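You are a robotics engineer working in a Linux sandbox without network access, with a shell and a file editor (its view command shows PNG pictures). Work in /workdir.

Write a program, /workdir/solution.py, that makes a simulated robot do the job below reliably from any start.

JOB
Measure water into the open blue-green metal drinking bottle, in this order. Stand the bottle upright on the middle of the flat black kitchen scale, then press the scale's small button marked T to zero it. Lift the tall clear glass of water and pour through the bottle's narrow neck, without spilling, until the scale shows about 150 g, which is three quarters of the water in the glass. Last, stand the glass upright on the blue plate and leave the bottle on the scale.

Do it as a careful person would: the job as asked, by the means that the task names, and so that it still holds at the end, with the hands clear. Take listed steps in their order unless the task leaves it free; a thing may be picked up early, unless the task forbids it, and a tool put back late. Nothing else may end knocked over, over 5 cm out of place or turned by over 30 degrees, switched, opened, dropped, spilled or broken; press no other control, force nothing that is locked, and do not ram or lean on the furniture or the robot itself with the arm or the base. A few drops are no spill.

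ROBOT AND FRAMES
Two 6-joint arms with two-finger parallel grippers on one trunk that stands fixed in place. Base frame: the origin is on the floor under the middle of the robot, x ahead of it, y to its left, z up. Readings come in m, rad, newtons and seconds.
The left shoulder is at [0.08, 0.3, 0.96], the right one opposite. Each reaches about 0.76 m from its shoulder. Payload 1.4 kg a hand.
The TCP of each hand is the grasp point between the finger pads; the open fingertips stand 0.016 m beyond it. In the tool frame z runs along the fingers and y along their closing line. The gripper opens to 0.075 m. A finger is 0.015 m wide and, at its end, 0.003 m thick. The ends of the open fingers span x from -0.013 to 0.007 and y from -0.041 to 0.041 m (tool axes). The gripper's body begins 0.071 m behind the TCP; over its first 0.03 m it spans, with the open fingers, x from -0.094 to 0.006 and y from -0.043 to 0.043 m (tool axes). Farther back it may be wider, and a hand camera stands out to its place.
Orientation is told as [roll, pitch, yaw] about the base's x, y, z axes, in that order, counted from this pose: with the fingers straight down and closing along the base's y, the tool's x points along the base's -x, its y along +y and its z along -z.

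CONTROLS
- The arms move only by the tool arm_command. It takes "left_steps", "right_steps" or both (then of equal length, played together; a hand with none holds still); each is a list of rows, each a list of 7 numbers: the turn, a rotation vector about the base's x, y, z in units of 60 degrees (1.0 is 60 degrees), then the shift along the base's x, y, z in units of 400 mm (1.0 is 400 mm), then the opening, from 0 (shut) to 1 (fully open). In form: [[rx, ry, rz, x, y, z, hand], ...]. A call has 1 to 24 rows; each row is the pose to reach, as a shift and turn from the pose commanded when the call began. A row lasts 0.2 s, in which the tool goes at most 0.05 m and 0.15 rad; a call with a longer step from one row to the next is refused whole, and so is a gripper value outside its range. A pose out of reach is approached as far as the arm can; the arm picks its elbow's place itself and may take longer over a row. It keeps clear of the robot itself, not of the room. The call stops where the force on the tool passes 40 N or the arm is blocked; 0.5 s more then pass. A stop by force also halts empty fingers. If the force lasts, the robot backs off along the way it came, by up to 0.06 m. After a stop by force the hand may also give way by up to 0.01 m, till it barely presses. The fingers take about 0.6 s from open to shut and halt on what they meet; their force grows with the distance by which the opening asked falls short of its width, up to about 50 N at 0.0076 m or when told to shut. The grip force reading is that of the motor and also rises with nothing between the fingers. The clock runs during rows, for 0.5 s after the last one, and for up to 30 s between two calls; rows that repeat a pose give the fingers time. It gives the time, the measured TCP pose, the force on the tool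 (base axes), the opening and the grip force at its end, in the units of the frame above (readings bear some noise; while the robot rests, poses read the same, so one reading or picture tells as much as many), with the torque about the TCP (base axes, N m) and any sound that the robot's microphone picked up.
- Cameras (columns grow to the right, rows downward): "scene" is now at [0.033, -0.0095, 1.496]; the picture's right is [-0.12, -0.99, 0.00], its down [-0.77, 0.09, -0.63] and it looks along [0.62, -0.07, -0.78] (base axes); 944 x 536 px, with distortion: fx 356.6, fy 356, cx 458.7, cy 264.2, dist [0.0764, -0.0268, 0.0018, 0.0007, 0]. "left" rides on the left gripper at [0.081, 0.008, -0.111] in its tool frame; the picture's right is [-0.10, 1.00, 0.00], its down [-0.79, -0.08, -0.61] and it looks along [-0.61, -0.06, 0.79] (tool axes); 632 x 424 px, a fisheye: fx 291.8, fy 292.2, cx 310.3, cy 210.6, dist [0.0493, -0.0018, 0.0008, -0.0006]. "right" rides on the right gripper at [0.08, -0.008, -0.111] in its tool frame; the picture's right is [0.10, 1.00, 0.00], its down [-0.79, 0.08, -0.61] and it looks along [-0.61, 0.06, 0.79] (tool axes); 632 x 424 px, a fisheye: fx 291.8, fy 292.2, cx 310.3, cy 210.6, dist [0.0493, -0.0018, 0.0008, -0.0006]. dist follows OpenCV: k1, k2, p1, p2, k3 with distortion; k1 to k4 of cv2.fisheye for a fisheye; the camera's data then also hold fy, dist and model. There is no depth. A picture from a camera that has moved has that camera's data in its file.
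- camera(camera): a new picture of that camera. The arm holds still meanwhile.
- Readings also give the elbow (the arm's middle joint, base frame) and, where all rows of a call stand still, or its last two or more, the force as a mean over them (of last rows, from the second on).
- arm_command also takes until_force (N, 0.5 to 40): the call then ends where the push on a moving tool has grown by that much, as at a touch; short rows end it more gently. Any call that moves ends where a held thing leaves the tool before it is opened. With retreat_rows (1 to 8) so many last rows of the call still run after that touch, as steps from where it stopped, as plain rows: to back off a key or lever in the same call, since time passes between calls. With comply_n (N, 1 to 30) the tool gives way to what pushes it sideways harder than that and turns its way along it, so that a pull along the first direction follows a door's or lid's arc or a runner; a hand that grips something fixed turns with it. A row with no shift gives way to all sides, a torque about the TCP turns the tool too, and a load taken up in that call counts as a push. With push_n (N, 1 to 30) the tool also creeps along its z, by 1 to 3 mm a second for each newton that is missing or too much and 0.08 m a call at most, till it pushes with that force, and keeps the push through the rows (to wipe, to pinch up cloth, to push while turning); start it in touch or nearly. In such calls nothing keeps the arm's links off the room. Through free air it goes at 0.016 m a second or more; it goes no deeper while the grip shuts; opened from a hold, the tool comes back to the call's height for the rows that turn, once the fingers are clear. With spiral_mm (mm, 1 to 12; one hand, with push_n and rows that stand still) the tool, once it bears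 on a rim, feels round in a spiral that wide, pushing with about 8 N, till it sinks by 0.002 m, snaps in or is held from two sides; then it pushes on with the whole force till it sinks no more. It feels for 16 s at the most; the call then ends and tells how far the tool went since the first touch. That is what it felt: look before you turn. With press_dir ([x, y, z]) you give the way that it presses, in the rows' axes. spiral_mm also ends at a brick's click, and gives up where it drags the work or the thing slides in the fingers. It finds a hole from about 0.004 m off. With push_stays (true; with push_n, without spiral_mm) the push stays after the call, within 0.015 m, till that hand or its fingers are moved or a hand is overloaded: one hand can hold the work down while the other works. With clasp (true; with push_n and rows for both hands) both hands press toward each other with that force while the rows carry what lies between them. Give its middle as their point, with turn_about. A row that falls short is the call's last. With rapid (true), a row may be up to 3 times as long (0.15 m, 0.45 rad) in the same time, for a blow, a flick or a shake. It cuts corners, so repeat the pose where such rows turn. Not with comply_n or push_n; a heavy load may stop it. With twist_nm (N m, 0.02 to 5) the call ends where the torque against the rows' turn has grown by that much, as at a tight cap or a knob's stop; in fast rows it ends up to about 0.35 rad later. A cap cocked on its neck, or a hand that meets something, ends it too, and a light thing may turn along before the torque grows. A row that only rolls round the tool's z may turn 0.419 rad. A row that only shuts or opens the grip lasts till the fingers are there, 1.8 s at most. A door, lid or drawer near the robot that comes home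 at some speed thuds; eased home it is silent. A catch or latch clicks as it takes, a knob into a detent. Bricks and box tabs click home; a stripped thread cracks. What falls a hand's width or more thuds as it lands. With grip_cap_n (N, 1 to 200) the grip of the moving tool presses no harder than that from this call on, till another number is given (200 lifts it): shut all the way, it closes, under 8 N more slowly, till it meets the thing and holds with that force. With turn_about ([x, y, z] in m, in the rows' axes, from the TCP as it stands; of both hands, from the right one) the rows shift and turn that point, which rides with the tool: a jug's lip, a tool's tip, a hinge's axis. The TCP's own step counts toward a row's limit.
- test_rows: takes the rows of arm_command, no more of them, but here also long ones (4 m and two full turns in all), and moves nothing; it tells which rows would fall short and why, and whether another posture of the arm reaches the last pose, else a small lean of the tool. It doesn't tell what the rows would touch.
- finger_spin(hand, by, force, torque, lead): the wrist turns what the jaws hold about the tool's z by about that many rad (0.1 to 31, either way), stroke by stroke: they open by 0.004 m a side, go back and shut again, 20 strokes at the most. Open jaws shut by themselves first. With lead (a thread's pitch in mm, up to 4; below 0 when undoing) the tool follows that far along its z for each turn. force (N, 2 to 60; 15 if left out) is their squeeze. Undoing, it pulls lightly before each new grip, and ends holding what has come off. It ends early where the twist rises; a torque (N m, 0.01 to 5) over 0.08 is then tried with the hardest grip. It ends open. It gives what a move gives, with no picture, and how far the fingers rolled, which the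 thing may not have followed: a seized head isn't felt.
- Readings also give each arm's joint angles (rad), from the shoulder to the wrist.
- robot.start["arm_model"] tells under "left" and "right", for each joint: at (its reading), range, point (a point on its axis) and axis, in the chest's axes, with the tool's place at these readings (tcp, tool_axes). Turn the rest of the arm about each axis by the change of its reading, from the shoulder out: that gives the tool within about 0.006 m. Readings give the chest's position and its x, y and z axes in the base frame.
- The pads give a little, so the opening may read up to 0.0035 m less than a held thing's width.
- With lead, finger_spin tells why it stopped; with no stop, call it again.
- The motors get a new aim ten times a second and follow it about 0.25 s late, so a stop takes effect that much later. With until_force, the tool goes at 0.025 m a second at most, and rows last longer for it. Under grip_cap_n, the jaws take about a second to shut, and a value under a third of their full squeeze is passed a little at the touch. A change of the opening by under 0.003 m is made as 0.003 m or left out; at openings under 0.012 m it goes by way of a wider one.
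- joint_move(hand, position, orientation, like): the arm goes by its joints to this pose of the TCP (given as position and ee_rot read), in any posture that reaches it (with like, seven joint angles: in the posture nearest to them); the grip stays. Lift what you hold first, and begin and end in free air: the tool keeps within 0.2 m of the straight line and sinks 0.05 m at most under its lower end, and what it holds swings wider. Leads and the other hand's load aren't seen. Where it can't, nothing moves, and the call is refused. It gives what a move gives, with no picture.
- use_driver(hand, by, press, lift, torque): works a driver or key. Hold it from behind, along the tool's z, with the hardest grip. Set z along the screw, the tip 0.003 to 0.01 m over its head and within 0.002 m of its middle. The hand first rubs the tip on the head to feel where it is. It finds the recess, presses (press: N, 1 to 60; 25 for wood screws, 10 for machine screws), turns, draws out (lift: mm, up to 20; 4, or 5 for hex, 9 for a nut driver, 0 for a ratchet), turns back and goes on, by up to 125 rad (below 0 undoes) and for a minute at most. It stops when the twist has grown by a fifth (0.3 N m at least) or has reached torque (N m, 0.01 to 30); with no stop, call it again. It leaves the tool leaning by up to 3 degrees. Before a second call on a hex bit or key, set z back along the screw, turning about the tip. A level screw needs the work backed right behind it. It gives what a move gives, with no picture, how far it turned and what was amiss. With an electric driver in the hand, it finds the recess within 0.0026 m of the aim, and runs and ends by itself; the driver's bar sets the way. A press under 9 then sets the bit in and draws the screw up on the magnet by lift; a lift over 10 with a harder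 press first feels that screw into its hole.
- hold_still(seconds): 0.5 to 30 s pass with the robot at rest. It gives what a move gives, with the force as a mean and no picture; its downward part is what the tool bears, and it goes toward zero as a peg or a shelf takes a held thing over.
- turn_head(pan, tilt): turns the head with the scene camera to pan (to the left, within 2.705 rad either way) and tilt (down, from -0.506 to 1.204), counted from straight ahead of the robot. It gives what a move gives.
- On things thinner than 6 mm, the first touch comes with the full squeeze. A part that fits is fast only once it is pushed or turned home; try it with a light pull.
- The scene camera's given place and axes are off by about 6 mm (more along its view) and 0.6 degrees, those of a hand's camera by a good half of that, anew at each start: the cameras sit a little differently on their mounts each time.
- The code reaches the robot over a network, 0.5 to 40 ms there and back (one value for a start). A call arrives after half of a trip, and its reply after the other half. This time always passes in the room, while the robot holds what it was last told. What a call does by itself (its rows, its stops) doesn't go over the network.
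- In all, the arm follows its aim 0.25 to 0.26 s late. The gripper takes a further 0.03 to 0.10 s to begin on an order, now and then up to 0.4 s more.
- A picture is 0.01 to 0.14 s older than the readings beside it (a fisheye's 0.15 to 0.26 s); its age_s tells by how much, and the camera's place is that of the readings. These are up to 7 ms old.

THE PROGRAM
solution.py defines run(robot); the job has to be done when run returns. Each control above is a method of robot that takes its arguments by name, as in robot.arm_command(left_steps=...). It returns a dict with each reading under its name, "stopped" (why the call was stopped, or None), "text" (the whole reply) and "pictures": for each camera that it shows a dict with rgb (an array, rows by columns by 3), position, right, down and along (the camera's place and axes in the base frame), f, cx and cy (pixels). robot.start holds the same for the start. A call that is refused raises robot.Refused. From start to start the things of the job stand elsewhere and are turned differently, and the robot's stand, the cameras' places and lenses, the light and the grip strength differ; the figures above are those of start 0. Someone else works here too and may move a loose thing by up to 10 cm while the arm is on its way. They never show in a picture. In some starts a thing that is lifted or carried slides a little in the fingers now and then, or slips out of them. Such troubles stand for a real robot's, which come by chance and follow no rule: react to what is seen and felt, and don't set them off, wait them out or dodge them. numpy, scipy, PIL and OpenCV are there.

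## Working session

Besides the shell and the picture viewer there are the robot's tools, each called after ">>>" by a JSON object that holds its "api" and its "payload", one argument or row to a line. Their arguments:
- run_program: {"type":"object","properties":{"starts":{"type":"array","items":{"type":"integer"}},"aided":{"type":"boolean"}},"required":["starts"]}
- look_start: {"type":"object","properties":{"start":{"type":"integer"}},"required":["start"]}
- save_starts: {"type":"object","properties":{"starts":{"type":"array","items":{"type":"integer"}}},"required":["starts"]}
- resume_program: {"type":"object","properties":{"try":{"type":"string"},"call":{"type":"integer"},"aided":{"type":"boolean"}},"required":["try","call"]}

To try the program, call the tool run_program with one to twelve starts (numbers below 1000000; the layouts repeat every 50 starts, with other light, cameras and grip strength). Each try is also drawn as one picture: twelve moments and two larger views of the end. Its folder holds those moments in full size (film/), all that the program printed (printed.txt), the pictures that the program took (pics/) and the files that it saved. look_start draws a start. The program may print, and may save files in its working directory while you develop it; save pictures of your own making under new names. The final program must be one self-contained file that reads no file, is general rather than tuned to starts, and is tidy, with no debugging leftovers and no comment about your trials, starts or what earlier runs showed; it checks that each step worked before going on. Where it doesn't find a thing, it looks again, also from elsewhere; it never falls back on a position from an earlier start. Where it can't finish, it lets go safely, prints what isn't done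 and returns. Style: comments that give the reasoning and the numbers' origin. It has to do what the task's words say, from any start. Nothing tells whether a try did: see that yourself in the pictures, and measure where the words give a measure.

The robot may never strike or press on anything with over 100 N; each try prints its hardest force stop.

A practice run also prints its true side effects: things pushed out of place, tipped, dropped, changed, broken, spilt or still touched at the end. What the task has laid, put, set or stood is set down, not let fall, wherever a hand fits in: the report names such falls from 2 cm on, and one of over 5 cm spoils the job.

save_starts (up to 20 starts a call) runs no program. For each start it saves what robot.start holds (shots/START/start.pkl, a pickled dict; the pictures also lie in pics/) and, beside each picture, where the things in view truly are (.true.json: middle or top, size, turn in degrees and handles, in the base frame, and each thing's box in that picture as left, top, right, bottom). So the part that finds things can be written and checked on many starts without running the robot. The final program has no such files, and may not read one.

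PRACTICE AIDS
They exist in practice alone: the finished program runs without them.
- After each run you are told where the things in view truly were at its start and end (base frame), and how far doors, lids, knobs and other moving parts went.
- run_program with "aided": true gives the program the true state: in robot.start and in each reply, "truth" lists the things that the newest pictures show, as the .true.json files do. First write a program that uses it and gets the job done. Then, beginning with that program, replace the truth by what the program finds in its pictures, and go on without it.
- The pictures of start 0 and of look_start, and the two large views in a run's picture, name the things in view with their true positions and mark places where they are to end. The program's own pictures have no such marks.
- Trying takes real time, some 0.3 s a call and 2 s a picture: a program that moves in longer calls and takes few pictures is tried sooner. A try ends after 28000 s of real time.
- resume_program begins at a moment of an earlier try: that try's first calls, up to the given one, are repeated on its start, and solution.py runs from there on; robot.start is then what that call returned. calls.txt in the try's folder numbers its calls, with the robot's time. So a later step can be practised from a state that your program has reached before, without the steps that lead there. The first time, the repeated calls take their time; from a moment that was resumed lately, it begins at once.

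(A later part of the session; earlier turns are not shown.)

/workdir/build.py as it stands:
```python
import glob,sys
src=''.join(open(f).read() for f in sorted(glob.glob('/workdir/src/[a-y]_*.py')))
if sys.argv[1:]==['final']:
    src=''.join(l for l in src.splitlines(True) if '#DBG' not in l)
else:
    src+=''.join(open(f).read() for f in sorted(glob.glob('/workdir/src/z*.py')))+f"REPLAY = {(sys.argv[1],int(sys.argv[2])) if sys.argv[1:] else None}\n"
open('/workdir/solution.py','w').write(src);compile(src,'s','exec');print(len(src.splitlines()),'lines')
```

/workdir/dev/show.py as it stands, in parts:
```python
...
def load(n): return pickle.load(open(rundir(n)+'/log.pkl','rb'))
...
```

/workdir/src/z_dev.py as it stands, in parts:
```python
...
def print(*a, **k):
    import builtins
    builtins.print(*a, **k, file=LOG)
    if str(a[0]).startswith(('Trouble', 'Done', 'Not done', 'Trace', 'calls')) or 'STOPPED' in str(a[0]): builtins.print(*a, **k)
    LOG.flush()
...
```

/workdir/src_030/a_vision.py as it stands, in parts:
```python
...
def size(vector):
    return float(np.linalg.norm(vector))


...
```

>>> {"api": "run_program", "payload": {
  "starts": [380,430,480,150,157,170,175,176,182,321,337,113],
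  "aided": true
}}

```text
start 380: the program ran to its end; ended at 280 s after 334 calls; force stops 0; side effects: none; picture: runs/031_start380/film.png
truly, at the start (base frame, m): drinking bottle middle [0.553, 0.277, 1.007], turned -116.0 degrees; kitchen scale pan top [0.698, 0.05, 0.928], turned -90.0 degrees; kitchen scale tare button middle [0.594, -0.005, 0.929], slid to -0.0 (shut 0.0, open 0.002); tall glass middle [0.63, -0.193, 0.985], turned 33.0 degrees; side plate middle [0.805, -0.14, 0.92], turned -90.0 degrees; dishwasher power button middle [0.477, 0.288, 0.771], slid to -0.0 (shut 0.0, open 0.002); dishwasher program dial middle [0.468, 0.228, 0.777], turned to 0.0 degrees (shut 0.0, open 240.0); dishwasher start button middle [0.477, -0.052, 0.771], slid to -0.0 (shut 0.0, open 0.002); steel scourer middle [0.68, -0.3, 0.926]; mug middle [0.6, -0.618, 0.957], turned -90.0 degrees; top drawer middle [0.686, -0.51, 0.778], slid to 0.0 (shut 0.0, open 0.475); dish brush middle [0.77, -0.42, 0.93], turned -90.0 degrees; teaspoon middle [0.8, -0.27, 0.917], turned -5.0 degrees; second drawer middle [0.686, -0.51, 0.634], slid to 0.0 (shut 0.0, open 0.475)
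truly, at the end (base frame, m): drinking bottle middle [0.687, 0.043, 1.025], turned -136.0 degrees; kitchen scale pan top [0.698, 0.05, 0.928], turned -90.0 degrees; kitchen scale tare button middle [0.594, -0.005, 0.929], slid to -0.0 (shut 0.0, open 0.002); tall glass middle [0.776, -0.15, 0.991], turned 33.0 degrees; side plate middle [0.805, -0.14, 0.92], turned -90.0 degrees; dishwasher power button middle [0.477, 0.288, 0.771], slid to -0.0 (shut 0.0, open 0.002); dishwasher program dial middle [0.468, 0.228, 0.777], turned to 0.0 degrees (shut 0.0, open 240.0); mug middle [0.6, -0.618, 0.957], turned -90.0 degrees
truly, parts that move: kitchen scale tare button slides from 0 (shut) to 2 (open) mm: -0 at the start, -0 to 1 on the way, -0 at the end; dishwasher power button slides from 0 (shut) to 2 (open) mm: -0 at the start, -0 to -0 on the way, -0 at the end; dishwasher program dial turns from 0 (shut) to 240 (open) degrees: 0 at the start, 0 to 0 on the way, 0 at the end; dishwasher start button slides from 0 (shut) to 2 (open) mm: -0 at the start, -0 to -0 on the way, -0 at the end; top drawer slides from 0 (shut) to 475 (open) mm: 0 at the start, 0 to 0 on the way, 0 at the end; second drawer slides from 0 (shut) to 475 (open) mm: 0 at the start, 0 to 0 on the way, 0 at the end; wall cupboard light button slides from 0 (shut) to 2 (open) mm: -0 at the start, -0 to -0 on the way, -0 at the end
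Done: the scale shows 148 g.
calls 335 wall 1652 began 19:29:50 ended 19:57:44

start 430: the program ran to its end; ended at 295 s after 352 calls; force stops 0; side effects: none; picture: runs/031_start430/film.png
truly, at the start (base frame, m): drinking bottle middle [0.553, 0.277, 1.007], turned -116.0 degrees; kitchen scale pan top [0.698, 0.05, 0.928], turned -90.0 degrees; kitchen scale tare button middle [0.594, -0.005, 0.929], slid to -0.0 (shut 0.0, open 0.002); tall glass middle [0.63, -0.193, 0.985], turned 33.0 degrees; side plate middle [0.805, -0.14, 0.92], turned -90.0 degrees; dishwasher power button middle [0.477, 0.288, 0.771], slid to -0.0 (shut 0.0, open 0.002); dishwasher program dial middle [0.468, 0.228, 0.777], turned to 0.0 degrees (shut 0.0, open 240.0); dishwasher start button middle [0.477, -0.052, 0.771], slid to -0.0 (shut 0.0, open 0.002); steel scourer middle [0.68, -0.3, 0.926]; mug middle [0.6, -0.618, 0.957], turned -90.0 degrees; top drawer middle [0.686, -0.51, 0.778], slid to 0.0 (shut 0.0, open 0.475); dish brush middle [0.77, -0.42, 0.93], turned -90.0 degrees; teaspoon middle [0.8, -0.27, 0.917], turned -5.0 degrees; second drawer middle [0.686, -0.51, 0.634], slid to 0.0 (shut 0.0, open 0.475)
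truly, at the end (base frame, m): drinking bottle middle [0.684, 0.043, 1.025], turned -136.0 degrees; kitchen scale pan top [0.698, 0.05, 0.928], turned -90.0 degrees; kitchen scale tare button middle [0.594, -0.005, 0.929], slid to -0.0 (shut 0.0, open 0.002); tall glass middle [0.772, -0.152, 0.991], turned 34.0 degrees; side plate middle [0.805, -0.14, 0.92], turned -90.0 degrees; dishwasher power button middle [0.477, 0.288, 0.771], slid to -0.0 (shut 0.0, open 0.002); dishwasher program dial middle [0.468, 0.228, 0.777], turned to 0.0 degrees (shut 0.0, open 240.0); mug middle [0.6, -0.618, 0.957], turned -90.0 degrees
truly, parts that move: kitchen scale tare button slides from 0 (shut) to 2 (open) mm: -0 at the start, -0 to 0.8 on the way, -0 at the end; dishwasher power button slides from 0 (shut) to 2 (open) mm: -0 at the start, -0 to -0 on the way, -0 at the end; dishwasher program dial turns from 0 (shut) to 240 (open) degrees: 0 at the start, 0 to 0 on the way, 0 at the end; dishwasher start button slides from 0 (shut) to 2 (open) mm: -0 at the start, -0 to -0 on the way, -0 at the end; top drawer slides from 0 (shut) to 475 (open) mm: 0 at the start, 0 to 0 on the way, 0 at the end; second drawer slides from 0 (shut) to 475 (open) mm: 0 at the start, 0 to 0 on the way, 0 at the end; wall cupboard light button slides from 0 (shut) to 2 (open) mm: -0 at the start, -0 to -0 on the way, -0 at the end
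Done: the scale shows 151 g.
calls 353 wall 1674 began 19:29:52 ended 19:58:08

start 480: the program ran to its end; ended at 319 s after 335 calls; force stops 0; side effects: none; picture: runs/031_start480/film.png
truly, at the start (base frame, m): drinking bottle middle [0.553, 0.277, 1.007], turned -116.0 degrees; kitchen scale pan top [0.698, 0.05, 0.928], turned -90.0 degrees; kitchen scale tare button middle [0.594, -0.005, 0.929], slid to -0.0 (shut 0.0, open 0.002); tall glass middle [0.63, -0.193, 0.985], turned 33.0 degrees; side plate middle [0.805, -0.14, 0.92], turned -90.0 degrees; dishwasher power button middle [0.477, 0.288, 0.771], slid to -0.0 (shut 0.0, open 0.002); dishwasher program dial middle [0.468, 0.228, 0.777], turned to 0.0 degrees (shut 0.0, open 240.0); dishwasher start button middle [0.477, -0.052, 0.771], slid to -0.0 (shut 0.0, open 0.002); steel scourer middle [0.68, -0.3, 0.926]; mug middle [0.6, -0.618, 0.957], turned -90.0 degrees; top drawer middle [0.686, -0.51, 0.778], slid to 0.0 (shut 0.0, open 0.475); dish brush middle [0.77, -0.42, 0.93], turned -90.0 degrees; teaspoon middle [0.8, -0.27, 0.917], turned -5.0 degrees; second drawer middle [0.686, -0.51, 0.634], slid to 0.0 (shut 0.0, open 0.475)
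truly, at the end (base frame, m): drinking bottle middle [0.683, 0.04, 1.025], turned -136.0 degrees; kitchen scale pan top [0.698, 0.05, 0.928], turned -90.0 degrees; kitchen scale tare button middle [0.594, -0.005, 0.929], slid to -0.0 (shut 0.0, open 0.002); tall glass middle [0.777, -0.148, 0.991], turned 41.0 degrees; side plate middle [0.805, -0.14, 0.92], turned -90.0 degrees; dishwasher power button middle [0.477, 0.288, 0.771], slid to -0.0 (shut 0.0, open 0.002); dishwasher program dial middle [0.468, 0.228, 0.777], turned to 0.0 degrees (shut 0.0, open 240.0); mug middle [0.6, -0.618, 0.957], turned -90.0 degrees
truly, parts that move: kitchen scale tare button slides from 0 (shut) to 2 (open) mm: -0 at the start, -0 to 0.7 on the way, -0 at the end; dishwasher power button slides from 0 (shut) to 2 (open) mm: -0 at the start, -0 to -0 on the way, -0 at the end; dishwasher program dial turns from 0 (shut) to 240 (open) degrees: 0 at the start, 0 to 0 on the way, 0 at the end; dishwasher start button slides from 0 (shut) to 2 (open) mm: -0 at the start, -0 to -0 on the way, -0 at the end; top drawer slides from 0 (shut) to 475 (open) mm: 0 at the start, 0 to 0 on the way, 0 at the end; second drawer slides from 0 (shut) to 475 (open) mm: 0 at the start, 0 to 0 on the way, 0 at the end; wall cupboard light button slides from 0 (shut) to 2 (open) mm: -0 at the start, -0 to -0 on the way, -0 at the end
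c113 STOPPED stopped (right hand): the held thing left the tool; the commanded pose is now the measured one
Trouble: the glass slipped out of the fingers.
Done: the scale shows 148 g.
calls 336 wall 1634 began 19:28:11 ended 19:55:50

start 150: the program ran to its end; ended at 239 s after 275 calls; force stops 0; side effects: none; picture: runs/031_start150/film.png
truly, at the start (base frame, m): drinking bottle middle [0.598, 0.198, 1.007], turned -147.0 degrees; kitchen scale pan top [0.698, 0.05, 0.928], turned -90.0 degrees; kitchen scale tare button middle [0.594, -0.005, 0.929], slid to -0.0 (shut 0.0, open 0.002); tall glass middle [0.583, -0.177, 0.985], turned -112.0 degrees; side plate middle [0.805, -0.14, 0.92], turned -90.0 degrees; dishwasher power button middle [0.477, 0.288, 0.771], slid to -0.0 (shut 0.0, open 0.002); dishwasher program dial middle [0.468, 0.228, 0.777], turned to 0.0 degrees (shut 0.0, open 240.0); steel scourer middle [0.68, -0.3, 0.926]; dishwasher start button middle [0.477, -0.052, 0.771], slid to -0.0 (shut 0.0, open 0.002); mug middle [0.6, -0.618, 0.957], turned -90.0 degrees; top drawer middle [0.686, -0.51, 0.778], slid to 0.0 (shut 0.0, open 0.475); kitchen scale middle [0.68, 0.05, 0.919], turned -90.0 degrees; dish brush middle [0.77, -0.42, 0.93], turned -90.0 degrees; teaspoon middle [0.8, -0.27, 0.917], turned -5.0 degrees; second drawer middle [0.686, -0.51, 0.634], slid to 0.0 (shut 0.0, open 0.475); side plate middle [0.835, 0.31, 0.92], turned -90.0 degrees
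truly, at the end (base frame, m): drinking bottle middle [0.681, 0.043, 1.025], turned -159.0 degrees; kitchen scale pan top [0.698, 0.05, 0.928], turned -90.0 degrees; kitchen scale tare button middle [0.594, -0.005, 0.929], slid to -0.0 (shut 0.0, open 0.002); tall glass middle [0.792, -0.144, 0.991], turned -114.0 degrees; side plate middle [0.805, -0.14, 0.92], turned -90.0 degrees; dishwasher power button middle [0.477, 0.288, 0.771], slid to -0.0 (shut 0.0, open 0.002); dishwasher program dial middle [0.468, 0.228, 0.777], turned to 0.0 degrees (shut 0.0, open 240.0); mug middle [0.6, -0.618, 0.957], turned -90.0 degrees
truly, parts that move: kitchen scale tare button slides from 0 (shut) to 2 (open) mm: -0 at the start, -0 to 0.5 on the way, -0 at the end; dishwasher power button slides from 0 (shut) to 2 (open) mm: -0 at the start, -0 to -0 on the way, -0 at the end; dishwasher program dial turns from 0 (shut) to 240 (open) degrees: 0 at the start, 0 to 0 on the way, 0 at the end; dishwasher start button slides from 0 (shut) to 2 (open) mm: -0 at the start, -0 to -0 on the way, -0 at the end; top drawer slides from 0 (shut) to 475 (open) mm: 0 at the start, 0 to 0 on the way, 0 at the end; second drawer slides from 0 (shut) to 475 (open) mm: 0 at the start, 0 to 0 on the way, 0 at the end; wall cupboard light button slides from 0 (shut) to 2 (open) mm: -0 at the start, -0 to -0 on the way, -0 at the end
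Done: the scale shows 151 g.
calls 276 wall 1384 began 19:28:07 ended 19:51:31

start 157: the program ran to its end; ended at 283 s after 304 calls; force stops 0; side effects: none; picture: runs/031_start157/film.png
truly, at the start (base frame, m): drinking bottle middle [0.58, 0.225, 1.007], turned -100.0 degrees; kitchen scale pan top [0.698, 0.05, 0.928], turned -90.0 degrees; kitchen scale tare button middle [0.594, -0.005, 0.929], slid to -0.0 (shut 0.0, open 0.002); tall glass middle [0.638, -0.145, 0.985], turned 36.0 degrees; side plate middle [0.805, -0.14, 0.92], turned -90.0 degrees; dishwasher power button middle [0.477, 0.288, 0.771], slid to -0.0 (shut 0.0, open 0.002); dishwasher program dial middle [0.468, 0.228, 0.777], turned to 0.0 degrees (shut 0.0, open 240.0); steel scourer middle [0.68, -0.3, 0.926]; dishwasher start button middle [0.477, -0.052, 0.771], slid to -0.0 (shut 0.0, open 0.002); mug middle [0.6, -0.618, 0.957], turned -90.0 degrees; top drawer middle [0.686, -0.51, 0.778], slid to 0.0 (shut 0.0, open 0.475); kitchen scale middle [0.68, 0.05, 0.919], turned -90.0 degrees; dish brush middle [0.77, -0.42, 0.93], turned -90.0 degrees; teaspoon middle [0.8, -0.27, 0.917], turned -5.0 degrees; second drawer middle [0.686, -0.51, 0.634], slid to 0.0 (shut 0.0, open 0.475); side plate middle [0.835, 0.31, 0.92], turned -90.0 degrees
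truly, at the end (base frame, m): drinking bottle middle [0.685, 0.04, 1.025], turned -123.0 degrees; kitchen scale pan top [0.698, 0.05, 0.928], turned -90.0 degrees; kitchen scale tare button middle [0.594, -0.005, 0.929], slid to -0.0 (shut 0.0, open 0.002); tall glass middle [0.788, -0.143, 0.991], turned 37.0 degrees; side plate middle [0.805, -0.14, 0.92], turned -90.0 degrees; dishwasher power button middle [0.477, 0.288, 0.771], slid to -0.0 (shut 0.0, open 0.002); dishwasher program dial middle [0.468, 0.228, 0.777], turned to 0.0 degrees (shut 0.0, open 240.0); mug middle [0.6, -0.618, 0.957], turned -90.0 degrees
truly, parts that move: kitchen scale tare button slides from 0 (shut) to 2 (open) mm: -0 at the start, -0 to 0.9 on the way, -0 at the end; dishwasher power button slides from 0 (shut) to 2 (open) mm: -0 at the start, -0 to -0 on the way, -0 at the end; dishwasher program dial turns from 0 (shut) to 240 (open) degrees: 0 at the start, 0 to 0 on the way, 0 at the end; dishwasher start button slides from 0 (shut) to 2 (open) mm: -0 at the start, -0 to -0 on the way, -0 at the end; top drawer slides from 0 (shut) to 475 (open) mm: 0 at the start, 0 to 0 on the way, 0 at the end; second drawer slides from 0 (shut) to 475 (open) mm: 0 at the start, 0 to 0 on the way, 0 at the end; wall cupboard light button slides from 0 (shut) to 2 (open) mm: -0 at the start, -0 to -0 on the way, -0 at the end
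c35 STOPPED stopped in row 4 (left hand): the held thing left the tool; the commanded pose is now the measured one
Trouble: the bottle slipped out of the fingers.
Done: the scale shows 148 g.
calls 305 wall 1516 began 19:28:11 ended 19:53:52

start 170: the program ran to its end; ended at 260 s after 292 calls; force stops 0; side effects: none; picture: runs/031_start170/film.png
truly, at the start (base frame, m): drinking bottle middle [0.543, 0.246, 1.007], turned 140.0 degrees; kitchen scale pan top [0.698, 0.05, 0.928], turned -90.0 degrees; kitchen scale tare button middle [0.594, -0.005, 0.929], slid to -0.0 (shut 0.0, open 0.002); tall glass middle [0.579, -0.205, 0.985], turned 71.0 degrees; side plate middle [0.805, -0.14, 0.92], turned -90.0 degrees; dishwasher power button middle [0.477, 0.288, 0.771], slid to -0.0 (shut 0.0, open 0.002); dishwasher program dial middle [0.468, 0.228, 0.777], turned to 0.0 degrees (shut 0.0, open 240.0); dishwasher start button middle [0.477, -0.052, 0.771], slid to -0.0 (shut 0.0, open 0.002); steel scourer middle [0.68, -0.3, 0.926]; top drawer middle [0.686, -0.51, 0.778], slid to 0.0 (shut 0.0, open 0.475); mug middle [0.6, -0.618, 0.957], turned -90.0 degrees; dish brush middle [0.77, -0.42, 0.93], turned -90.0 degrees; teaspoon middle [0.8, -0.27, 0.917], turned -5.0 degrees; second drawer middle [0.686, -0.51, 0.634], slid to 0.0 (shut 0.0, open 0.475); kitchen scale middle [0.68, 0.05, 0.919], turned -90.0 degrees
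truly, at the end (base frame, m): drinking bottle middle [0.68, 0.047, 1.025], turned 124.0 degrees; kitchen scale pan top [0.698, 0.05, 0.928], turned -90.0 degrees; kitchen scale tare button middle [0.594, -0.005, 0.929], slid to -0.0 (shut 0.0, open 0.002); tall glass middle [0.789, -0.143, 0.991], turned 73.0 degrees; side plate middle [0.805, -0.14, 0.92], turned -90.0 degrees; dishwasher power button middle [0.477, 0.288, 0.771], slid to -0.0 (shut 0.0, open 0.002); dishwasher program dial middle [0.468, 0.228, 0.777], turned to 0.0 degrees (shut 0.0, open 240.0); mug middle [0.6, -0.618, 0.957], turned -90.0 degrees
truly, parts that move: kitchen scale tare button slides from 0 (shut) to 2 (open) mm: -0 at the start, -0 to 1.2 on the way, -0 at the end; dishwasher power button slides from 0 (shut) to 2 (open) mm: -0 at the start, -0 to -0 on the way, -0 at the end; dishwasher program dial turns from 0 (shut) to 240 (open) degrees: 0 at the start, 0 to 0 on the way, 0 at the end; dishwasher start button slides from 0 (shut) to 2 (open) mm: -0 at the start, -0 to -0 on the way, -0 at the end; top drawer slides from 0 (shut) to 475 (open) mm: 0 at the start, 0 to 0 on the way, 0 at the end; second drawer slides from 0 (shut) to 475 (open) mm: 0 at the start, 0 to 0 on the way, 0 at the end; wall cupboard light button slides from 0 (shut) to 2 (open) mm: -0 at the start, -0 to -0 on the way, -0 at the end
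Done: the scale shows 148 g.
calls 293 wall 1412 began 19:31:13 ended 19:55:06

start 175: the program ran to its end; ended at 243 s after 283 calls; force stops 0; side effects: none; picture: runs/031_start175/film.png
truly, at the start (base frame, m): drinking bottle middle [0.575, 0.202, 1.007], turned -121.0 degrees; kitchen scale pan top [0.698, 0.05, 0.928], turned -90.0 degrees; kitchen scale tare button middle [0.594, -0.005, 0.929], slid to -0.0 (shut 0.0, open 0.002); tall glass middle [0.577, -0.175, 0.985], turned 89.0 degrees; side plate middle [0.805, -0.14, 0.92], turned -90.0 degrees; dishwasher power button middle [0.477, 0.288, 0.771], slid to -0.0 (shut 0.0, open 0.002); dishwasher program dial middle [0.468, 0.228, 0.777], turned to 0.0 degrees (shut 0.0, open 240.0); steel scourer middle [0.68, -0.3, 0.926]; dishwasher start button middle [0.477, -0.052, 0.771], slid to -0.0 (shut 0.0, open 0.002); mug middle [0.6, -0.618, 0.957], turned -90.0 degrees; top drawer middle [0.686, -0.51, 0.778], slid to 0.0 (shut 0.0, open 0.475); kitchen scale middle [0.68, 0.05, 0.919], turned -90.0 degrees; dish brush middle [0.77, -0.42, 0.93], turned -90.0 degrees; teaspoon middle [0.8, -0.27, 0.917], turned -5.0 degrees; second drawer middle [0.686, -0.51, 0.634], slid to 0.0 (shut 0.0, open 0.475); side plate middle [0.835, 0.31, 0.92], turned -90.0 degrees
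truly, at the end (base frame, m): drinking bottle middle [0.684, 0.042, 1.025], turned -132.0 degrees; kitchen scale pan top [0.698, 0.05, 0.928], turned -90.0 degrees; kitchen scale tare button middle [0.594, -0.005, 0.929], slid to -0.0 (shut 0.0, open 0.002); tall glass middle [0.788, -0.142, 0.991], turned 88.0 degrees; side plate middle [0.805, -0.14, 0.92], turned -90.0 degrees; dishwasher power button middle [0.477, 0.288, 0.771], slid to -0.0 (shut 0.0, open 0.002); dishwasher program dial middle [0.468, 0.228, 0.777], turned to 0.0 degrees (shut 0.0, open 240.0); mug middle [0.6, -0.618, 0.957], turned -90.0 degrees
truly, parts that move: kitchen scale tare button slides from 0 (shut) to 2 (open) mm: -0 at the start, -0 to 0.4 on the way, -0 at the end; dishwasher power button slides from 0 (shut) to 2 (open) mm: -0 at the start, -0 to -0 on the way, -0 at the end; dishwasher program dial turns from 0 (shut) to 240 (open) degrees: 0 at the start, 0 to 0 on the way, 0 at the end; dishwasher start button slides from 0 (shut) to 2 (open) mm: -0 at the start, -0 to -0 on the way, -0 at the end; top drawer slides from 0 (shut) to 475 (open) mm: 0 at the start, 0 to 0 on the way, 0 at the end; second drawer slides from 0 (shut) to 475 (open) mm: 0 at the start, 0 to 0 on the way, 0 at the end; wall cupboard light button slides from 0 (shut) to 2 (open) mm: -0 at the start, -0 to -0 on the way, -0 at the end
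Done: the scale shows 149 g.
calls 284 wall 1359 began 19:31:16 ended 19:54:16

start 176: the program ran to its end; ended at 247 s after 281 calls; force stops 0; side effects: none; picture: runs/031_start176/film.png
truly, at the start (base frame, m): drinking bottle middle [0.605, 0.224, 1.007], turned 90.0 degrees; kitchen scale pan top [0.698, 0.05, 0.928], turned -90.0 degrees; kitchen scale tare button middle [0.594, -0.005, 0.929], slid to -0.0 (shut 0.0, open 0.002); tall glass middle [0.584, -0.128, 0.985], turned 93.0 degrees; side plate middle [0.805, -0.14, 0.92], turned -90.0 degrees; dishwasher power button middle [0.477, 0.288, 0.771], slid to -0.0 (shut 0.0, open 0.002); dishwasher program dial middle [0.468, 0.228, 0.777], turned to 0.0 degrees (shut 0.0, open 240.0); dishwasher start button middle [0.477, -0.052, 0.771], slid to -0.0 (shut 0.0, open 0.002); steel scourer middle [0.68, -0.3, 0.926]; top drawer middle [0.686, -0.51, 0.778], slid to 0.0 (shut 0.0, open 0.475); mug middle [0.6, -0.618, 0.957], turned -90.0 degrees; kitchen scale middle [0.68, 0.05, 0.919], turned -90.0 degrees; dish brush middle [0.77, -0.42, 0.93], turned -90.0 degrees; teaspoon middle [0.8, -0.27, 0.917], turned -5.0 degrees; second drawer middle [0.686, -0.51, 0.634], slid to 0.0 (shut 0.0, open 0.475); side plate middle [0.835, 0.31, 0.92], turned -90.0 degrees
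truly, at the end (base frame, m): drinking bottle middle [0.683, 0.042, 1.025], turned 76.0 degrees; kitchen scale pan top [0.698, 0.05, 0.928], turned -90.0 degrees; kitchen scale tare button middle [0.594, -0.005, 0.929], slid to -0.0 (shut 0.0, open 0.002); tall glass middle [0.783, -0.149, 0.991], turned 87.0 degrees; side plate middle [0.805, -0.14, 0.92], turned -90.0 degrees; dishwasher power button middle [0.477, 0.288, 0.771], slid to -0.0 (shut 0.0, open 0.002); dishwasher program dial middle [0.468, 0.228, 0.777], turned to 0.0 degrees (shut 0.0, open 240.0); mug middle [0.6, -0.618, 0.957], turned -90.0 degrees
truly, parts that move: kitchen scale tare button slides from 0 (shut) to 2 (open) mm: -0 at the start, -0 to 0.6 on the way, -0 at the end; dishwasher power button slides from 0 (shut) to 2 (open) mm: -0 at the start, -0 to -0 on the way, -0 at the end; dishwasher program dial turns from 0 (shut) to 240 (open) degrees: 0 at the start, 0 to 0 on the way, 0 at the end; dishwasher start button slides from 0 (shut) to 2 (open) mm: -0 at the start, -0 to -0 on the way, -0 at the end; top drawer slides from 0 (shut) to 475 (open) mm: 0 at the start, 0 to 0 on the way, 0 at the end; second drawer slides from 0 (shut) to 475 (open) mm: 0 at the start, 0 to 0 on the way, 0 at the end; wall cupboard light button slides from 0 (shut) to 2 (open) mm: -0 at the start, -0 to -0 on the way, -0 at the end
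Done: the scale shows 149 g.
calls 282 wall 1427 began 19:28:09 ended 19:52:17

start 182: the program ran to its end; ended at 261 s after 303 calls; force stops 0; side effects: none; picture: runs/031_start182/film.png
truly, at the start (base frame, m): drinking bottle middle [0.553, 0.201, 1.007], turned -30.0 degrees; kitchen scale pan top [0.698, -0.05, 0.928], turned -90.0 degrees; kitchen scale tare button middle [0.594, -0.105, 0.929], slid to -0.0 (shut 0.0, open 0.002); tall glass middle [0.558, -0.227, 0.985], turned -162.0 degrees; side plate middle [0.805, -0.24, 0.92], turned -90.0 degrees; dishwasher power button middle [0.477, 0.188, 0.771], slid to -0.0 (shut 0.0, open 0.002); dishwasher start button middle [0.477, -0.152, 0.771], slid to -0.0 (shut 0.0, open 0.002); dishwasher program dial middle [0.468, 0.128, 0.777], turned to 0.0 degrees (shut 0.0, open 240.0); steel scourer middle [0.68, -0.4, 0.926]; kitchen scale middle [0.68, -0.05, 0.919], turned -90.0 degrees; teaspoon middle [0.8, -0.37, 0.917], turned -5.0 degrees; top drawer middle [0.686, -0.61, 0.778], slid to 0.0 (shut 0.0, open 0.475); dish brush middle [0.77, -0.52, 0.93], turned -90.0 degrees; side plate middle [0.835, 0.21, 0.92], turned -90.0 degrees
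truly, at the end (base frame, m): drinking bottle middle [0.686, -0.038, 1.025], turned -47.0 degrees; kitchen scale pan top [0.698, -0.05, 0.928], turned -90.0 degrees; kitchen scale tare button middle [0.594, -0.105, 0.929], slid to -0.0 (shut 0.0, open 0.002); tall glass middle [0.806, -0.241, 0.991], turned -167.0 degrees; side plate middle [0.805, -0.24, 0.92], turned -90.0 degrees; dishwasher power button middle [0.477, 0.188, 0.771], slid to -0.0 (shut 0.0, open 0.002); dishwasher start button middle [0.477, -0.152, 0.771], slid to -0.0 (shut 0.0, open 0.002)
truly, parts that move: kitchen scale tare button slides from 0 (shut) to 2 (open) mm: -0 at the start, -0 to 0.9 on the way, -0 at the end; dishwasher power button slides from 0 (shut) to 2 (open) mm: -0 at the start, -0 to -0 on the way, -0 at the end; dishwasher start button slides from 0 (shut) to 2 (open) mm: -0 at the start, -0 to -0 on the way, -0 at the end; dishwasher program dial turns from 0 (shut) to 240 (open) degrees: 0 at the start, 0 to 0 on the way, 0 at the end; top drawer slides from 0 (shut) to 475 (open) mm: 0 at the start, 0 to 0 on the way, 0 at the end; wall cupboard light button slides from 0 (shut) to 2 (open) mm: -0 at the start, -0 to -0 on the way, -0 at the end
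Done: the scale shows 149 g.
calls 304 wall 1512 began 19:29:54 ended 19:55:27

start 321: the program ran to its end; ended at 253 s after 286 calls; force stops 0; side effects: none; picture: runs/031_start321/film.png
truly, at the start (base frame, m): drinking bottle middle [0.573, 0.232, 1.007], turned -164.0 degrees; kitchen scale pan top [0.698, 0.05, 0.928], turned -90.0 degrees; kitchen scale tare button middle [0.594, -0.005, 0.929], slid to -0.0 (shut 0.0, open 0.002); tall glass middle [0.62, -0.191, 0.985], turned 110.0 degrees; side plate middle [0.805, -0.14, 0.92], turned -90.0 degrees; dishwasher power button middle [0.477, 0.288, 0.771], slid to -0.0 (shut 0.0, open 0.002); dishwasher program dial middle [0.468, 0.228, 0.777], turned to 0.0 degrees (shut 0.0, open 240.0); dishwasher start button middle [0.477, -0.052, 0.771], slid to -0.0 (shut 0.0, open 0.002); steel scourer middle [0.68, -0.3, 0.926]; top drawer middle [0.686, -0.51, 0.778], slid to 0.0 (shut 0.0, open 0.475); mug middle [0.6, -0.618, 0.957], turned -90.0 degrees; kitchen scale middle [0.68, 0.05, 0.919], turned -90.0 degrees; dish brush middle [0.77, -0.42, 0.93], turned -90.0 degrees; teaspoon middle [0.8, -0.27, 0.917], turned -5.0 degrees; side plate middle [0.835, 0.31, 0.92], turned -90.0 degrees; second drawer middle [0.686, -0.51, 0.634], slid to 0.0 (shut 0.0, open 0.475)
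truly, at the end (base frame, m): drinking bottle middle [0.695, 0.041, 1.025], turned -178.0 degrees; kitchen scale pan top [0.698, 0.05, 0.928], turned -90.0 degrees; kitchen scale tare button middle [0.594, -0.005, 0.929], slid to -0.0 (shut 0.0, open 0.002); tall glass middle [0.78, -0.144, 0.991], turned 113.0 degrees; side plate middle [0.805, -0.14, 0.92], turned -90.0 degrees; dishwasher power button middle [0.477, 0.288, 0.771], slid to -0.0 (shut 0.0, open 0.002); dishwasher program dial middle [0.468, 0.228, 0.777], turned to 0.0 degrees (shut 0.0, open 240.0); mug middle [0.6, -0.618, 0.957], turned -90.0 degrees
truly, parts that move: kitchen scale tare button slides from 0 (shut) to 2 (open) mm: -0 at the start, -0 to -0 on the way, -0 at the end; dishwasher power button slides from 0 (shut) to 2 (open) mm: -0 at the start, -0 to -0 on the way, -0 at the end; dishwasher program dial turns from 0 (shut) to 240 (open) degrees: 0 at the start, 0 to 0 on the way, 0 at the end; dishwasher start button slides from 0 (shut) to 2 (open) mm: -0 at the start, -0 to -0 on the way, -0 at the end; top drawer slides from 0 (shut) to 475 (open) mm: 0 at the start, 0 to 0 on the way, 0 at the end; second drawer slides from 0 (shut) to 475 (open) mm: 0 at the start, 0 to 0 on the way, 0 at the end; wall cupboard light button slides from 0 (shut) to 2 (open) mm: -0 at the start, -0 to -0 on the way, -0 at the end
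Done: the scale shows 148 g.
calls 287 wall 1410 began 19:29:54 ended 19:53:44

start 337: the program ran to its end; ended at 256 s after 291 calls; force stops 0; side effects: none; picture: runs/031_start337/film.png
truly, at the start (base frame, m): drinking bottle middle [0.583, 0.196, 1.007], turned -124.0 degrees; kitchen scale pan top [0.698, 0.05, 0.928], turned -90.0 degrees; kitchen scale tare button middle [0.594, -0.005, 0.929], slid to -0.0 (shut 0.0, open 0.002); tall glass middle [0.53, -0.142, 0.985], turned -111.0 degrees; side plate middle [0.805, -0.14, 0.92], turned -90.0 degrees; dishwasher power button middle [0.477, 0.288, 0.771], slid to -0.0 (shut 0.0, open 0.002); dishwasher program dial middle [0.468, 0.228, 0.777], turned to 0.0 degrees (shut 0.0, open 240.0); steel scourer middle [0.68, -0.3, 0.926]; dishwasher start button middle [0.477, -0.052, 0.771], slid to -0.0 (shut 0.0, open 0.002); mug middle [0.6, -0.618, 0.957], turned -90.0 degrees; top drawer middle [0.686, -0.51, 0.778], slid to 0.0 (shut 0.0, open 0.475); kitchen scale middle [0.68, 0.05, 0.919], turned -90.0 degrees; dish brush middle [0.77, -0.42, 0.93], turned -90.0 degrees; teaspoon middle [0.8, -0.27, 0.917], turned -5.0 degrees; second drawer middle [0.686, -0.51, 0.634], slid to 0.0 (shut 0.0, open 0.475); side plate middle [0.835, 0.31, 0.92], turned -90.0 degrees
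truly, at the end (base frame, m): drinking bottle middle [0.683, 0.039, 1.025], turned -134.0 degrees; kitchen scale pan top [0.698, 0.05, 0.928], turned -90.0 degrees; kitchen scale tare button middle [0.594, -0.005, 0.929], slid to -0.0 (shut 0.0, open 0.002); tall glass middle [0.795, -0.142, 0.991], turned -116.0 degrees; side plate middle [0.805, -0.14, 0.92], turned -90.0 degrees; dishwasher power button middle [0.477, 0.288, 0.771], slid to -0.0 (shut 0.0, open 0.002); dishwasher program dial middle [0.468, 0.228, 0.777], turned to 0.0 degrees (shut 0.0, open 240.0); mug middle [0.6, -0.618, 0.957], turned -90.0 degrees
truly, parts that move: kitchen scale tare button slides from 0 (shut) to 2 (open) mm: -0 at the start, -0 to 0.6 on the way, -0 at the end; dishwasher power button slides from 0 (shut) to 2 (open) mm: -0 at the start, -0 to -0 on the way, -0 at the end; dishwasher program dial turns from 0 (shut) to 240 (open) degrees: 0 at the start, 0 to 0 on the way, 0 at the end; dishwasher start button slides from 0 (shut) to 2 (open) mm: -0 at the start, -0 to -0 on the way, -0 at the end; top drawer slides from 0 (shut) to 475 (open) mm: 0 at the start, 0 to 0 on the way, 0 at the end; second drawer slides from 0 (shut) to 475 (open) mm: 0 at the start, 0 to 0 on the way, 0 at the end; wall cupboard light button slides from 0 (shut) to 2 (open) mm: -0 at the start, -0 to -0 on the way, -0 at the end
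Done: the scale shows 151 g.
calls 292 wall 1396 began 19:31:16 ended 19:54:53

start 113: the program ran to its end; ended at 248 s after 282 calls; force stops 0; side effects: none; picture: runs/031_start113/film.png
truly, at the start (base frame, m): drinking bottle middle [0.441, 0.212, 1.007], turned 70.0 degrees; kitchen scale pan top [0.598, 0.0, 0.928], turned -90.0 degrees; kitchen scale tare button middle [0.494, -0.055, 0.929], slid to -0.0 (shut 0.0, open 0.002); tall glass middle [0.525, -0.215, 0.985], turned 118.0 degrees; side plate middle [0.705, -0.19, 0.92], turned -90.0 degrees; dishwasher start button middle [0.377, -0.102, 0.771], slid to -0.0 (shut 0.0, open 0.002); dishwasher power button middle [0.377, 0.238, 0.771], slid to -0.0 (shut 0.0, open 0.002); dishwasher program dial middle [0.368, 0.178, 0.777], turned to 0.0 degrees (shut 0.0, open 240.0); steel scourer middle [0.58, -0.35, 0.926]; kitchen scale middle [0.58, 0.0, 0.919], turned -90.0 degrees; teaspoon middle [0.7, -0.32, 0.917], turned -5.0 degrees; top drawer middle [0.586, -0.56, 0.778], slid to 0.0 (shut 0.0, open 0.475)
truly, at the end (base frame, m): drinking bottle middle [0.6, 0.005, 1.025], turned 54.0 degrees; kitchen scale pan top [0.598, 0.0, 0.928], turned -90.0 degrees; kitchen scale tare button middle [0.494, -0.055, 0.929], slid to -0.0 (shut 0.0, open 0.002); tall glass middle [0.705, -0.191, 0.991], turned 117.0 degrees; side plate middle [0.705, -0.19, 0.92], turned -90.0 degrees; dishwasher power button middle [0.377, 0.238, 0.771], slid to -0.0 (shut 0.0, open 0.002); steel scourer middle [0.58, -0.35, 0.926]; mug middle [0.5, -0.668, 0.957], turned -90.0 degrees; dishwasher program dial middle [0.368, 0.178, 0.777], turned to 0.0 degrees (shut 0.0, open 240.0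)
truly, parts that move: kitchen scale tare button slides from 0 (shut) to 2 (open) mm: -0 at the start, -0 to 1.9 on the way, -0 at the end; dishwasher start button slides from 0 (shut) to 2 (open) mm: -0 at the start, -0 to -0 on the way, -0 at the end; dishwasher power button slides from 0 (shut) to 2 (open) mm: -0 at the start, -0 to -0 on the way, -0 at the end; dishwasher program dial turns from 0 (shut) to 240 (open) degrees: 0 at the start, 0 to 0 on the way, 0 at the end; top drawer slides from 0 (shut) to 475 (open) mm: 0 at the start, 0 to 0 on the way, 0 at the end; wall cupboard light button slides from 0 (shut) to 2 (open) mm: -0 at the start, -0 to -0 on the way, -0 at the end
Done: the scale shows 150 g.
calls 283 wall 1378 began 19:31:14 ended 19:54:34
```

```bash
cd /workdir && R="31s380 31s430 31s480 31s150 31s157 31s170 31s175 31s176 31s182 31s321 31s337 31s113"; python3 dev/wet.py 3 $R; cat > dev/track.py <<'E'
import sys;sys.path.insert(0,'/workdir/dev')
from liptrue import *
# truth jumps of things while not held
for run in sys.argv[2:]:
    L=load(run);last={}
    for k,c in enumerate(L['calls']):
        for t in c[2].get('truth') or []:
            if t['name']!=sys.argv[1]: continue
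            p=np.array(t['centre'])
            if 'p' not in last or size(p-last['p'])>.0015: print(run,k,c[0],c[1].get('camera',''),p*1000,t.get('tilt'));last['p']=p
E
python3 dev/track.py 'drinking bottle' 31s321; sed -n 1,48p runs/031_start321/notes.txt | cut -c1-170
```

```text
31s380 ahead -9.0 -3.0 left [ -5.  -6.  -5.  -7.  -7.  -9. -10. -11. -14. -15. -16. -15. -16.] up 43.0 23.0
31s430 ahead -4.0 -0.0 left [ -4.  -3.  -4.  -4.  -6.  -8. -10. -12. -12. -12. -14. -13.] up 40.0 25.0
31s480 ahead -0.0 3.0 left [ -3.  -4.  -3.  -5.  -7.  -8. -12. -13. -13. -13. -11. -13.] up 40.0 28.0
31s150 ahead -6.0 -4.0 left [ -3.  -2.  -3.  -2.  -2.  -4.  -7.  -7.  -9.  -9. -10.  -8.] up 36.0 27.0
31s157 ahead -3.0 -0.0 left [-1. -1. -1. -3. -4. -4. -6. -7. -8. -8. -8.] up 35.0 23.0
31s170 ahead -0.0 3.0 left [ -3.  -3.  -4.  -4.  -2.  -4.  -7.  -8.  -8.  -9. -10.] up 41.0 23.0
31s175 ahead -3.0 -1.0 left [ -2.  -2.  -2.  -4.  -4.  -4.  -5.  -6.  -7. -10. -10.  -9.] up 26.0 18.0
31s176 ahead -3.0 -2.0 left [ -5.  -7.  -6.  -6.  -6.  -7.  -9. -12. -12. -12. -15. -14.] up 32.0 19.0
31s182 ahead -2.0 1.0 left [ -3.  -3.  -4.  -7.  -8.  -8.  -9.  -8.  -9. -10. -10. -11.] up 36.0 17.0
31s321 ahead -4.0 2.0 left [ 3.  0.  1.  3.  3. -1. -3. -3. -5. -5. -5. -4. -5.] up 40.0 21.0
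31s337 ahead 2.0 4.0 left [ 1.  1.  1. -0. -2. -4. -4. -6. -6. -6. -9.] up 37.0 22.0
31s113 ahead -2.0 1.0 left [  1.  -1.  -2.  -4.  -5.  -5. -10.  -9.  -9.  -9.  -9.] up 25.0 17.0
31s321 0 start  [ 573.  232. 1007.] 0
31s321 30 arm_command  [ 574.  233. 1009.] 1
31s321 31 arm_command  [ 581.  235. 1008.] 2
31s321 33 arm_command  [ 581.  233. 1041.] 2
31s321 36 arm_command  [ 580.  233. 1061.] 2
31s321 38 arm_command  [ 618.  164. 1067.] 2
31s321 40 arm_command  [ 655.   94. 1063.] 2
31s321 42 arm_command  [ 676.   50. 1064.] 2
31s321 45 arm_command  [ 688.   44. 1051.] 2
31s321 47 arm_command  [ 686.   45. 1041.] 1
31s321 48 arm_command  [ 686.   45. 1036.] 1
31s321 49 arm_command  [ 686.   45. 1030.] 1
31s321 50 arm_command  [ 686.   44. 1026.] 2
31s321 52 arm_command  [ 689.   43. 1027.] 4
31s321 54 arm_command  [ 695.   41. 1025.] 0
left mount 0.97 [ 1.5 -0.  -4.9] [ 0.1 -0.1 -0.1]
right mount 0.92 [-1.3  1.4  1.9] [-0.  -0.2 -0. ]
0 c12 survey [[1.0,0.16],[0.79,0.19],[0.98,0.39],[0.91,0.3]] bl[9.1 3.8 0. ] bo[4.1 3.3 0.5] gl[6.9 3.1 0. ]
pick bottle yaw off 0 cost 0.06
1 c15 follow [0.98,0.56] bo[4. 3.3 0.5]
2 c16 sight [0.98] err[11.7 2.2 -14.5][-0.3 5.4 1.3] bo[4.1 3.3 0.5]
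3 c20 follow [0.94,0.53] bo[4.1 3.3 0.5]
4 c21 sight [1.0] err[13.5 2.4 -17.2][-0.5 4.9 1.5] bo[4.1 3.3 0.5]
5 c23 sight [0.89] err[13.8 2.1 -18.6][-0.5 4.3 1.7] bo[4.1 3.3 0.5]
6 c25 sight [0.93] err[13.3 1.7 -19.7][-0.7 3.7 1.7] bo[4.1 3.3 0.5]
7 c32 grip [] bo[-2.9 2.9 -5.5]t0.3/2 (13.8, 0.5, -34.0) h[35.8 3.6]p-7
8 c34 grip [] bo[-3. 1.2 -5.5]t0.1/2 (13.3, 13.3, 0.0) h[35.8 3.6]p-7
9 c35 follow [0.99,0.38] sc[6. 3.9 0. ]
10 c37 grip [] bo[-2.6 0.8 -5.5]t0.2/2 (13.8, 13.8, 0.0) h[35.8 3.6]p-7
11 c39 grip [] bo[-2. 0.2 -8. ]t0.3/2 (18.7, 18.7, 0.0) h[35.8 3.6]p-7
12 c41 grip [] bo[-1.7 0.1 -8.3]t0.5/2 (21.5, 21.5, 0.0) h[35.8 3.6]p-7
13 c43 grip [] bo[-1.2 0.4 -8.1]t0.3/2 (22.8, 22.8, 0.0) h[35.8 3.6]p-7
14 c44 follow [0.89,0.36] sc[6.1 3.8 0. ]
15 c46 grip [] bo[-1.3 1. -8.2]t0.7/2 (21.3, 21.3, 0.0) h[35.8 3.6]p-7
 sank [8, 3, -2, -7, -7, -7] 
16 c61 survey [[0.93,0.21],[0.92,0.21],[0.98,0.57],[0.93,0.41]] bl[9. 3.7 0. ] bo[7.2 3.5 0.5] gl[7.1 3.2 0. ]
press [ 0. 40.  0.] 0.32
17 c64 follow [0.63,0.34] sc[6. 3.9 0. ]
18 c67 sight [0.71,0.73] err[ 7.9 11.8 -13.6][1. 3.8 0.7] sc[6.1 3.8 0. ] bo[4.5 4. 0.5]
19 c69 sight [0.79,0.63] err[ 7.7 12. -14. ][1.3 3.9 0.6] sc[6.1 3.8 0. ] bo[4.1 3.8 0.5]
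 sank [15, 11, 8, 6, 3] click
watch 0.03
20 c83 sight [0.86,0.84] err[16. 4.2 -13.4][0. 4.3 -0. ] bo[7.2 3.5 0.5] sc[7.7 4.8 0. ]
21 c84 weigh [0.0] sc[6.1 3.8 0. ]
pick glass yaw off 0 cost 0.26
22 c87 follow [0.91,0.38] gl[7. 3.1 0. ]
23 c88 sight [0.88,0.82] err[5. 2.2 -1.8][0.7 -0. -1.1] gl[7.1 3.2 0. ] bo[6.6 3.7 0.5]
24 c91 follow [0.87,0.26] gl[7. 3.1 0. ]
25 c92 sight [0.86,0.82] err[7.3 2.6 -1.7][0.7 -0. -1.2] gl[7.1 3.2 0. ] bo[7.1 3.7 0.5]
26 c94 sight [0.79,0.82] err[9.9 3.7 -0.9][0.6 0.2 -0.7] gl[7.1 3.2 0. ] bo[8.8 5.2 0.5]
27 c96 sight [0.84,0.83] err[10.3 6.3 -0.5][0.5 0.2 -0.2] gl[7.1 3.2 0. ] bo[7.5 5.9 0.5]
28 c109 grip [] gl[11.3 4.2 3. ]t0.3/1 (0.36, 0.25, -6.5) h[-0.6 9.3]p-9
29 c110 follow [0.96] bo[6.6 3.4 0.5]
pour [  0. -10.] 1.72
30 c117 grip [] gl[11.3 5.6 3.4]t0.4/2 (0.44, 0.44, -1.0) h[-0.6 9.8]p-9
31 c121 grip [] gl[10.9 5.7 3.3]t0.3/2 (0.34, 0.34, -0.5) h[-0.7 10. ]p-9
32 c128 grip [] gl[11.4 4.2 4.5]t1.3/2 (0.38, 0.33, -3.5) h[-0.7 10.2]p-10
33 c129 sight [0.93,0.0] err[9.4 6.4 -5.8][0.1 1. -0.2] bo[7.2 3.5 0.5] gl[10.9 3.8 -0.3]t0.7/2
34 c135 grip [] gl[11.5 5.3 0.2]t13.9/13 (0.34, 0.14, -2.5) h[-0.7 10. ]p-10
35 c140 grip [] gl[11.5 4.4 -2.2]t24.6/24 (0.44, 0.12, -2.5) h[1.8 10.3]p-10
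36 c141 sight [0.91,0.43] err[8.3 5. -6.6][0.4 0.9 -0.3] bo[7.2 3.5 0.5] gl[10.1 3. -2.8]t24.4/24
37 c147 grip [] gl[10.8 1.2 -3. ]t37.7/37 (0.36, 0.36, 1.0) h[1.8 10.4]p-9
38 c151 grip [] gl[11. 1.2 -2.2]t44.9/44 (0.41, 0.4, 1.5) h[1.7 10.7]p-9
```

View /workdir/pics/m.png

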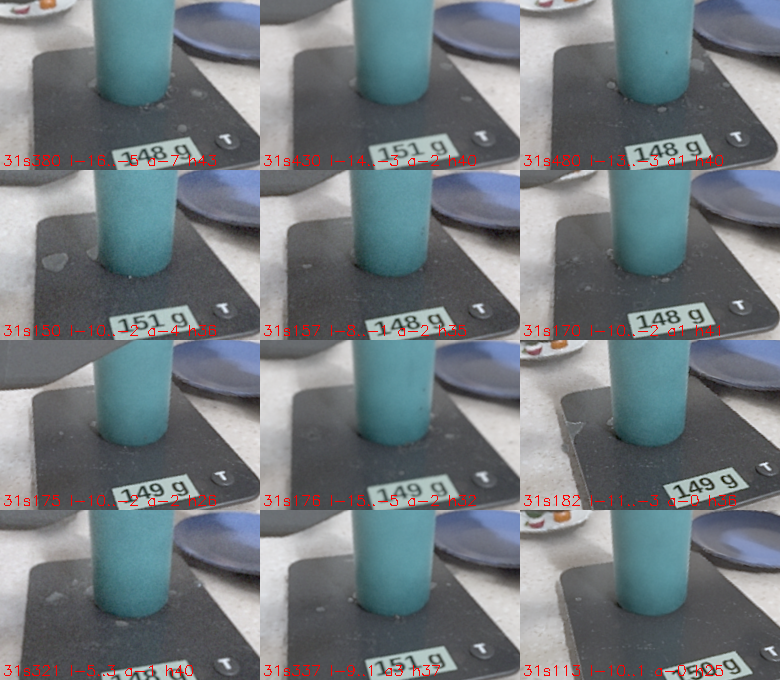

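```bash
cd /workdir && cp -r src src_031 && python3 build.py final && awk 'length>120{print FILENAME": "FNR": "length": "$0}' solution.py; python3 -m pyflakes solution.py 2>&1 | head; grep -n -i -E "dbg|note\(|TROUBLES|CALLS|truth|start [0-9]|trial" solution.py; cat > dev/jumps.py <<'E'
import sys,glob;sys.path.insert(0,'/workdir/dev')
from liptrue import *
for d in sorted(glob.glob('/workdir/runs/0[23][0-9]_start*/log.pkl')):
    n=d.split('/')[-2]
    if int(n[:3])<29: continue
    L=pickle.load(open(d,'rb'));first={}
    for k,c in enumerate(L['calls']):
        for t in c[2].get('truth') or []:
            if t['name'] in('drinking bottle','tall glass'):
                key=t['name'];p=np.array(t['centre'])
                if key not in first: first[key]=p
                elif first[key] is not None and size(p-first[key])>.004:
                    side='left' if 'bottle' in key else 'right'
                    r=[x[2] for x in L['calls'][:k+1] if side+'_opening' in x[2]][-1]
                    if r[side+'_opening']>.072: print(n,key,k,(p-first[key])*1000)
                    first[key]=None
print('scanned')
E
python3 dev/jumps.py
```

```text
1203 lines
solution.py: 426: 126:         """Its weight slowly turns it about the pads. The width of its walls in the picture tells how far off each part is."""
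solution.py: 479: 124:         points[near, 2] = 0.012  # on the near side the deck's lower edge shows, but from low down it merges with the plinth
solution.py: 960: 123:         arms, reach, most = ([self.left, self.right], 0.69, 0.018) if thing is self.bottle else ([self.right], 0.745, 0.03)
solution.py: 1079: 123:             tools = [self.pour_pose(straight + choice[0], choice[1], tilt * DEG) * arm.hold.inverse() for tilt in (57, 82)]
solution.py: 1090: 121:         swing, spin = choice = min(itertools.product(np.arange(-10, 21, 5) * DEG, np.arange(-15, 26, 5) * DEG), key=cost)
python3.13: No module named pyflakes
338:        trials = []
342:            trial = type(self)(spots[k], turn(yaws[k] * UP))
343:            trial.shape = self.shape.copy()
344:            trials.append((fit([(view, trial)], {trial: trial.slack}, (7, 5, 4, 3, 2, 2))[0], trial))
345:        share, best = max(trials, key=lambda trial: trial[0])
790:        fingers, trials = Fingers(self.reading('opening')), []
793:                view = View(picture, Pose(offset + depth * UP), stated) if not trials else copy.copy(trials[0][1])
795:                trials.append((fit([(view, fingers)], {view: [0.004] * 3 + [0.005] * 3}, (6, 4, 3, 2))[0], view))
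796:        share, view = max(trials, key=lambda trial: trial[0])
scanned
```

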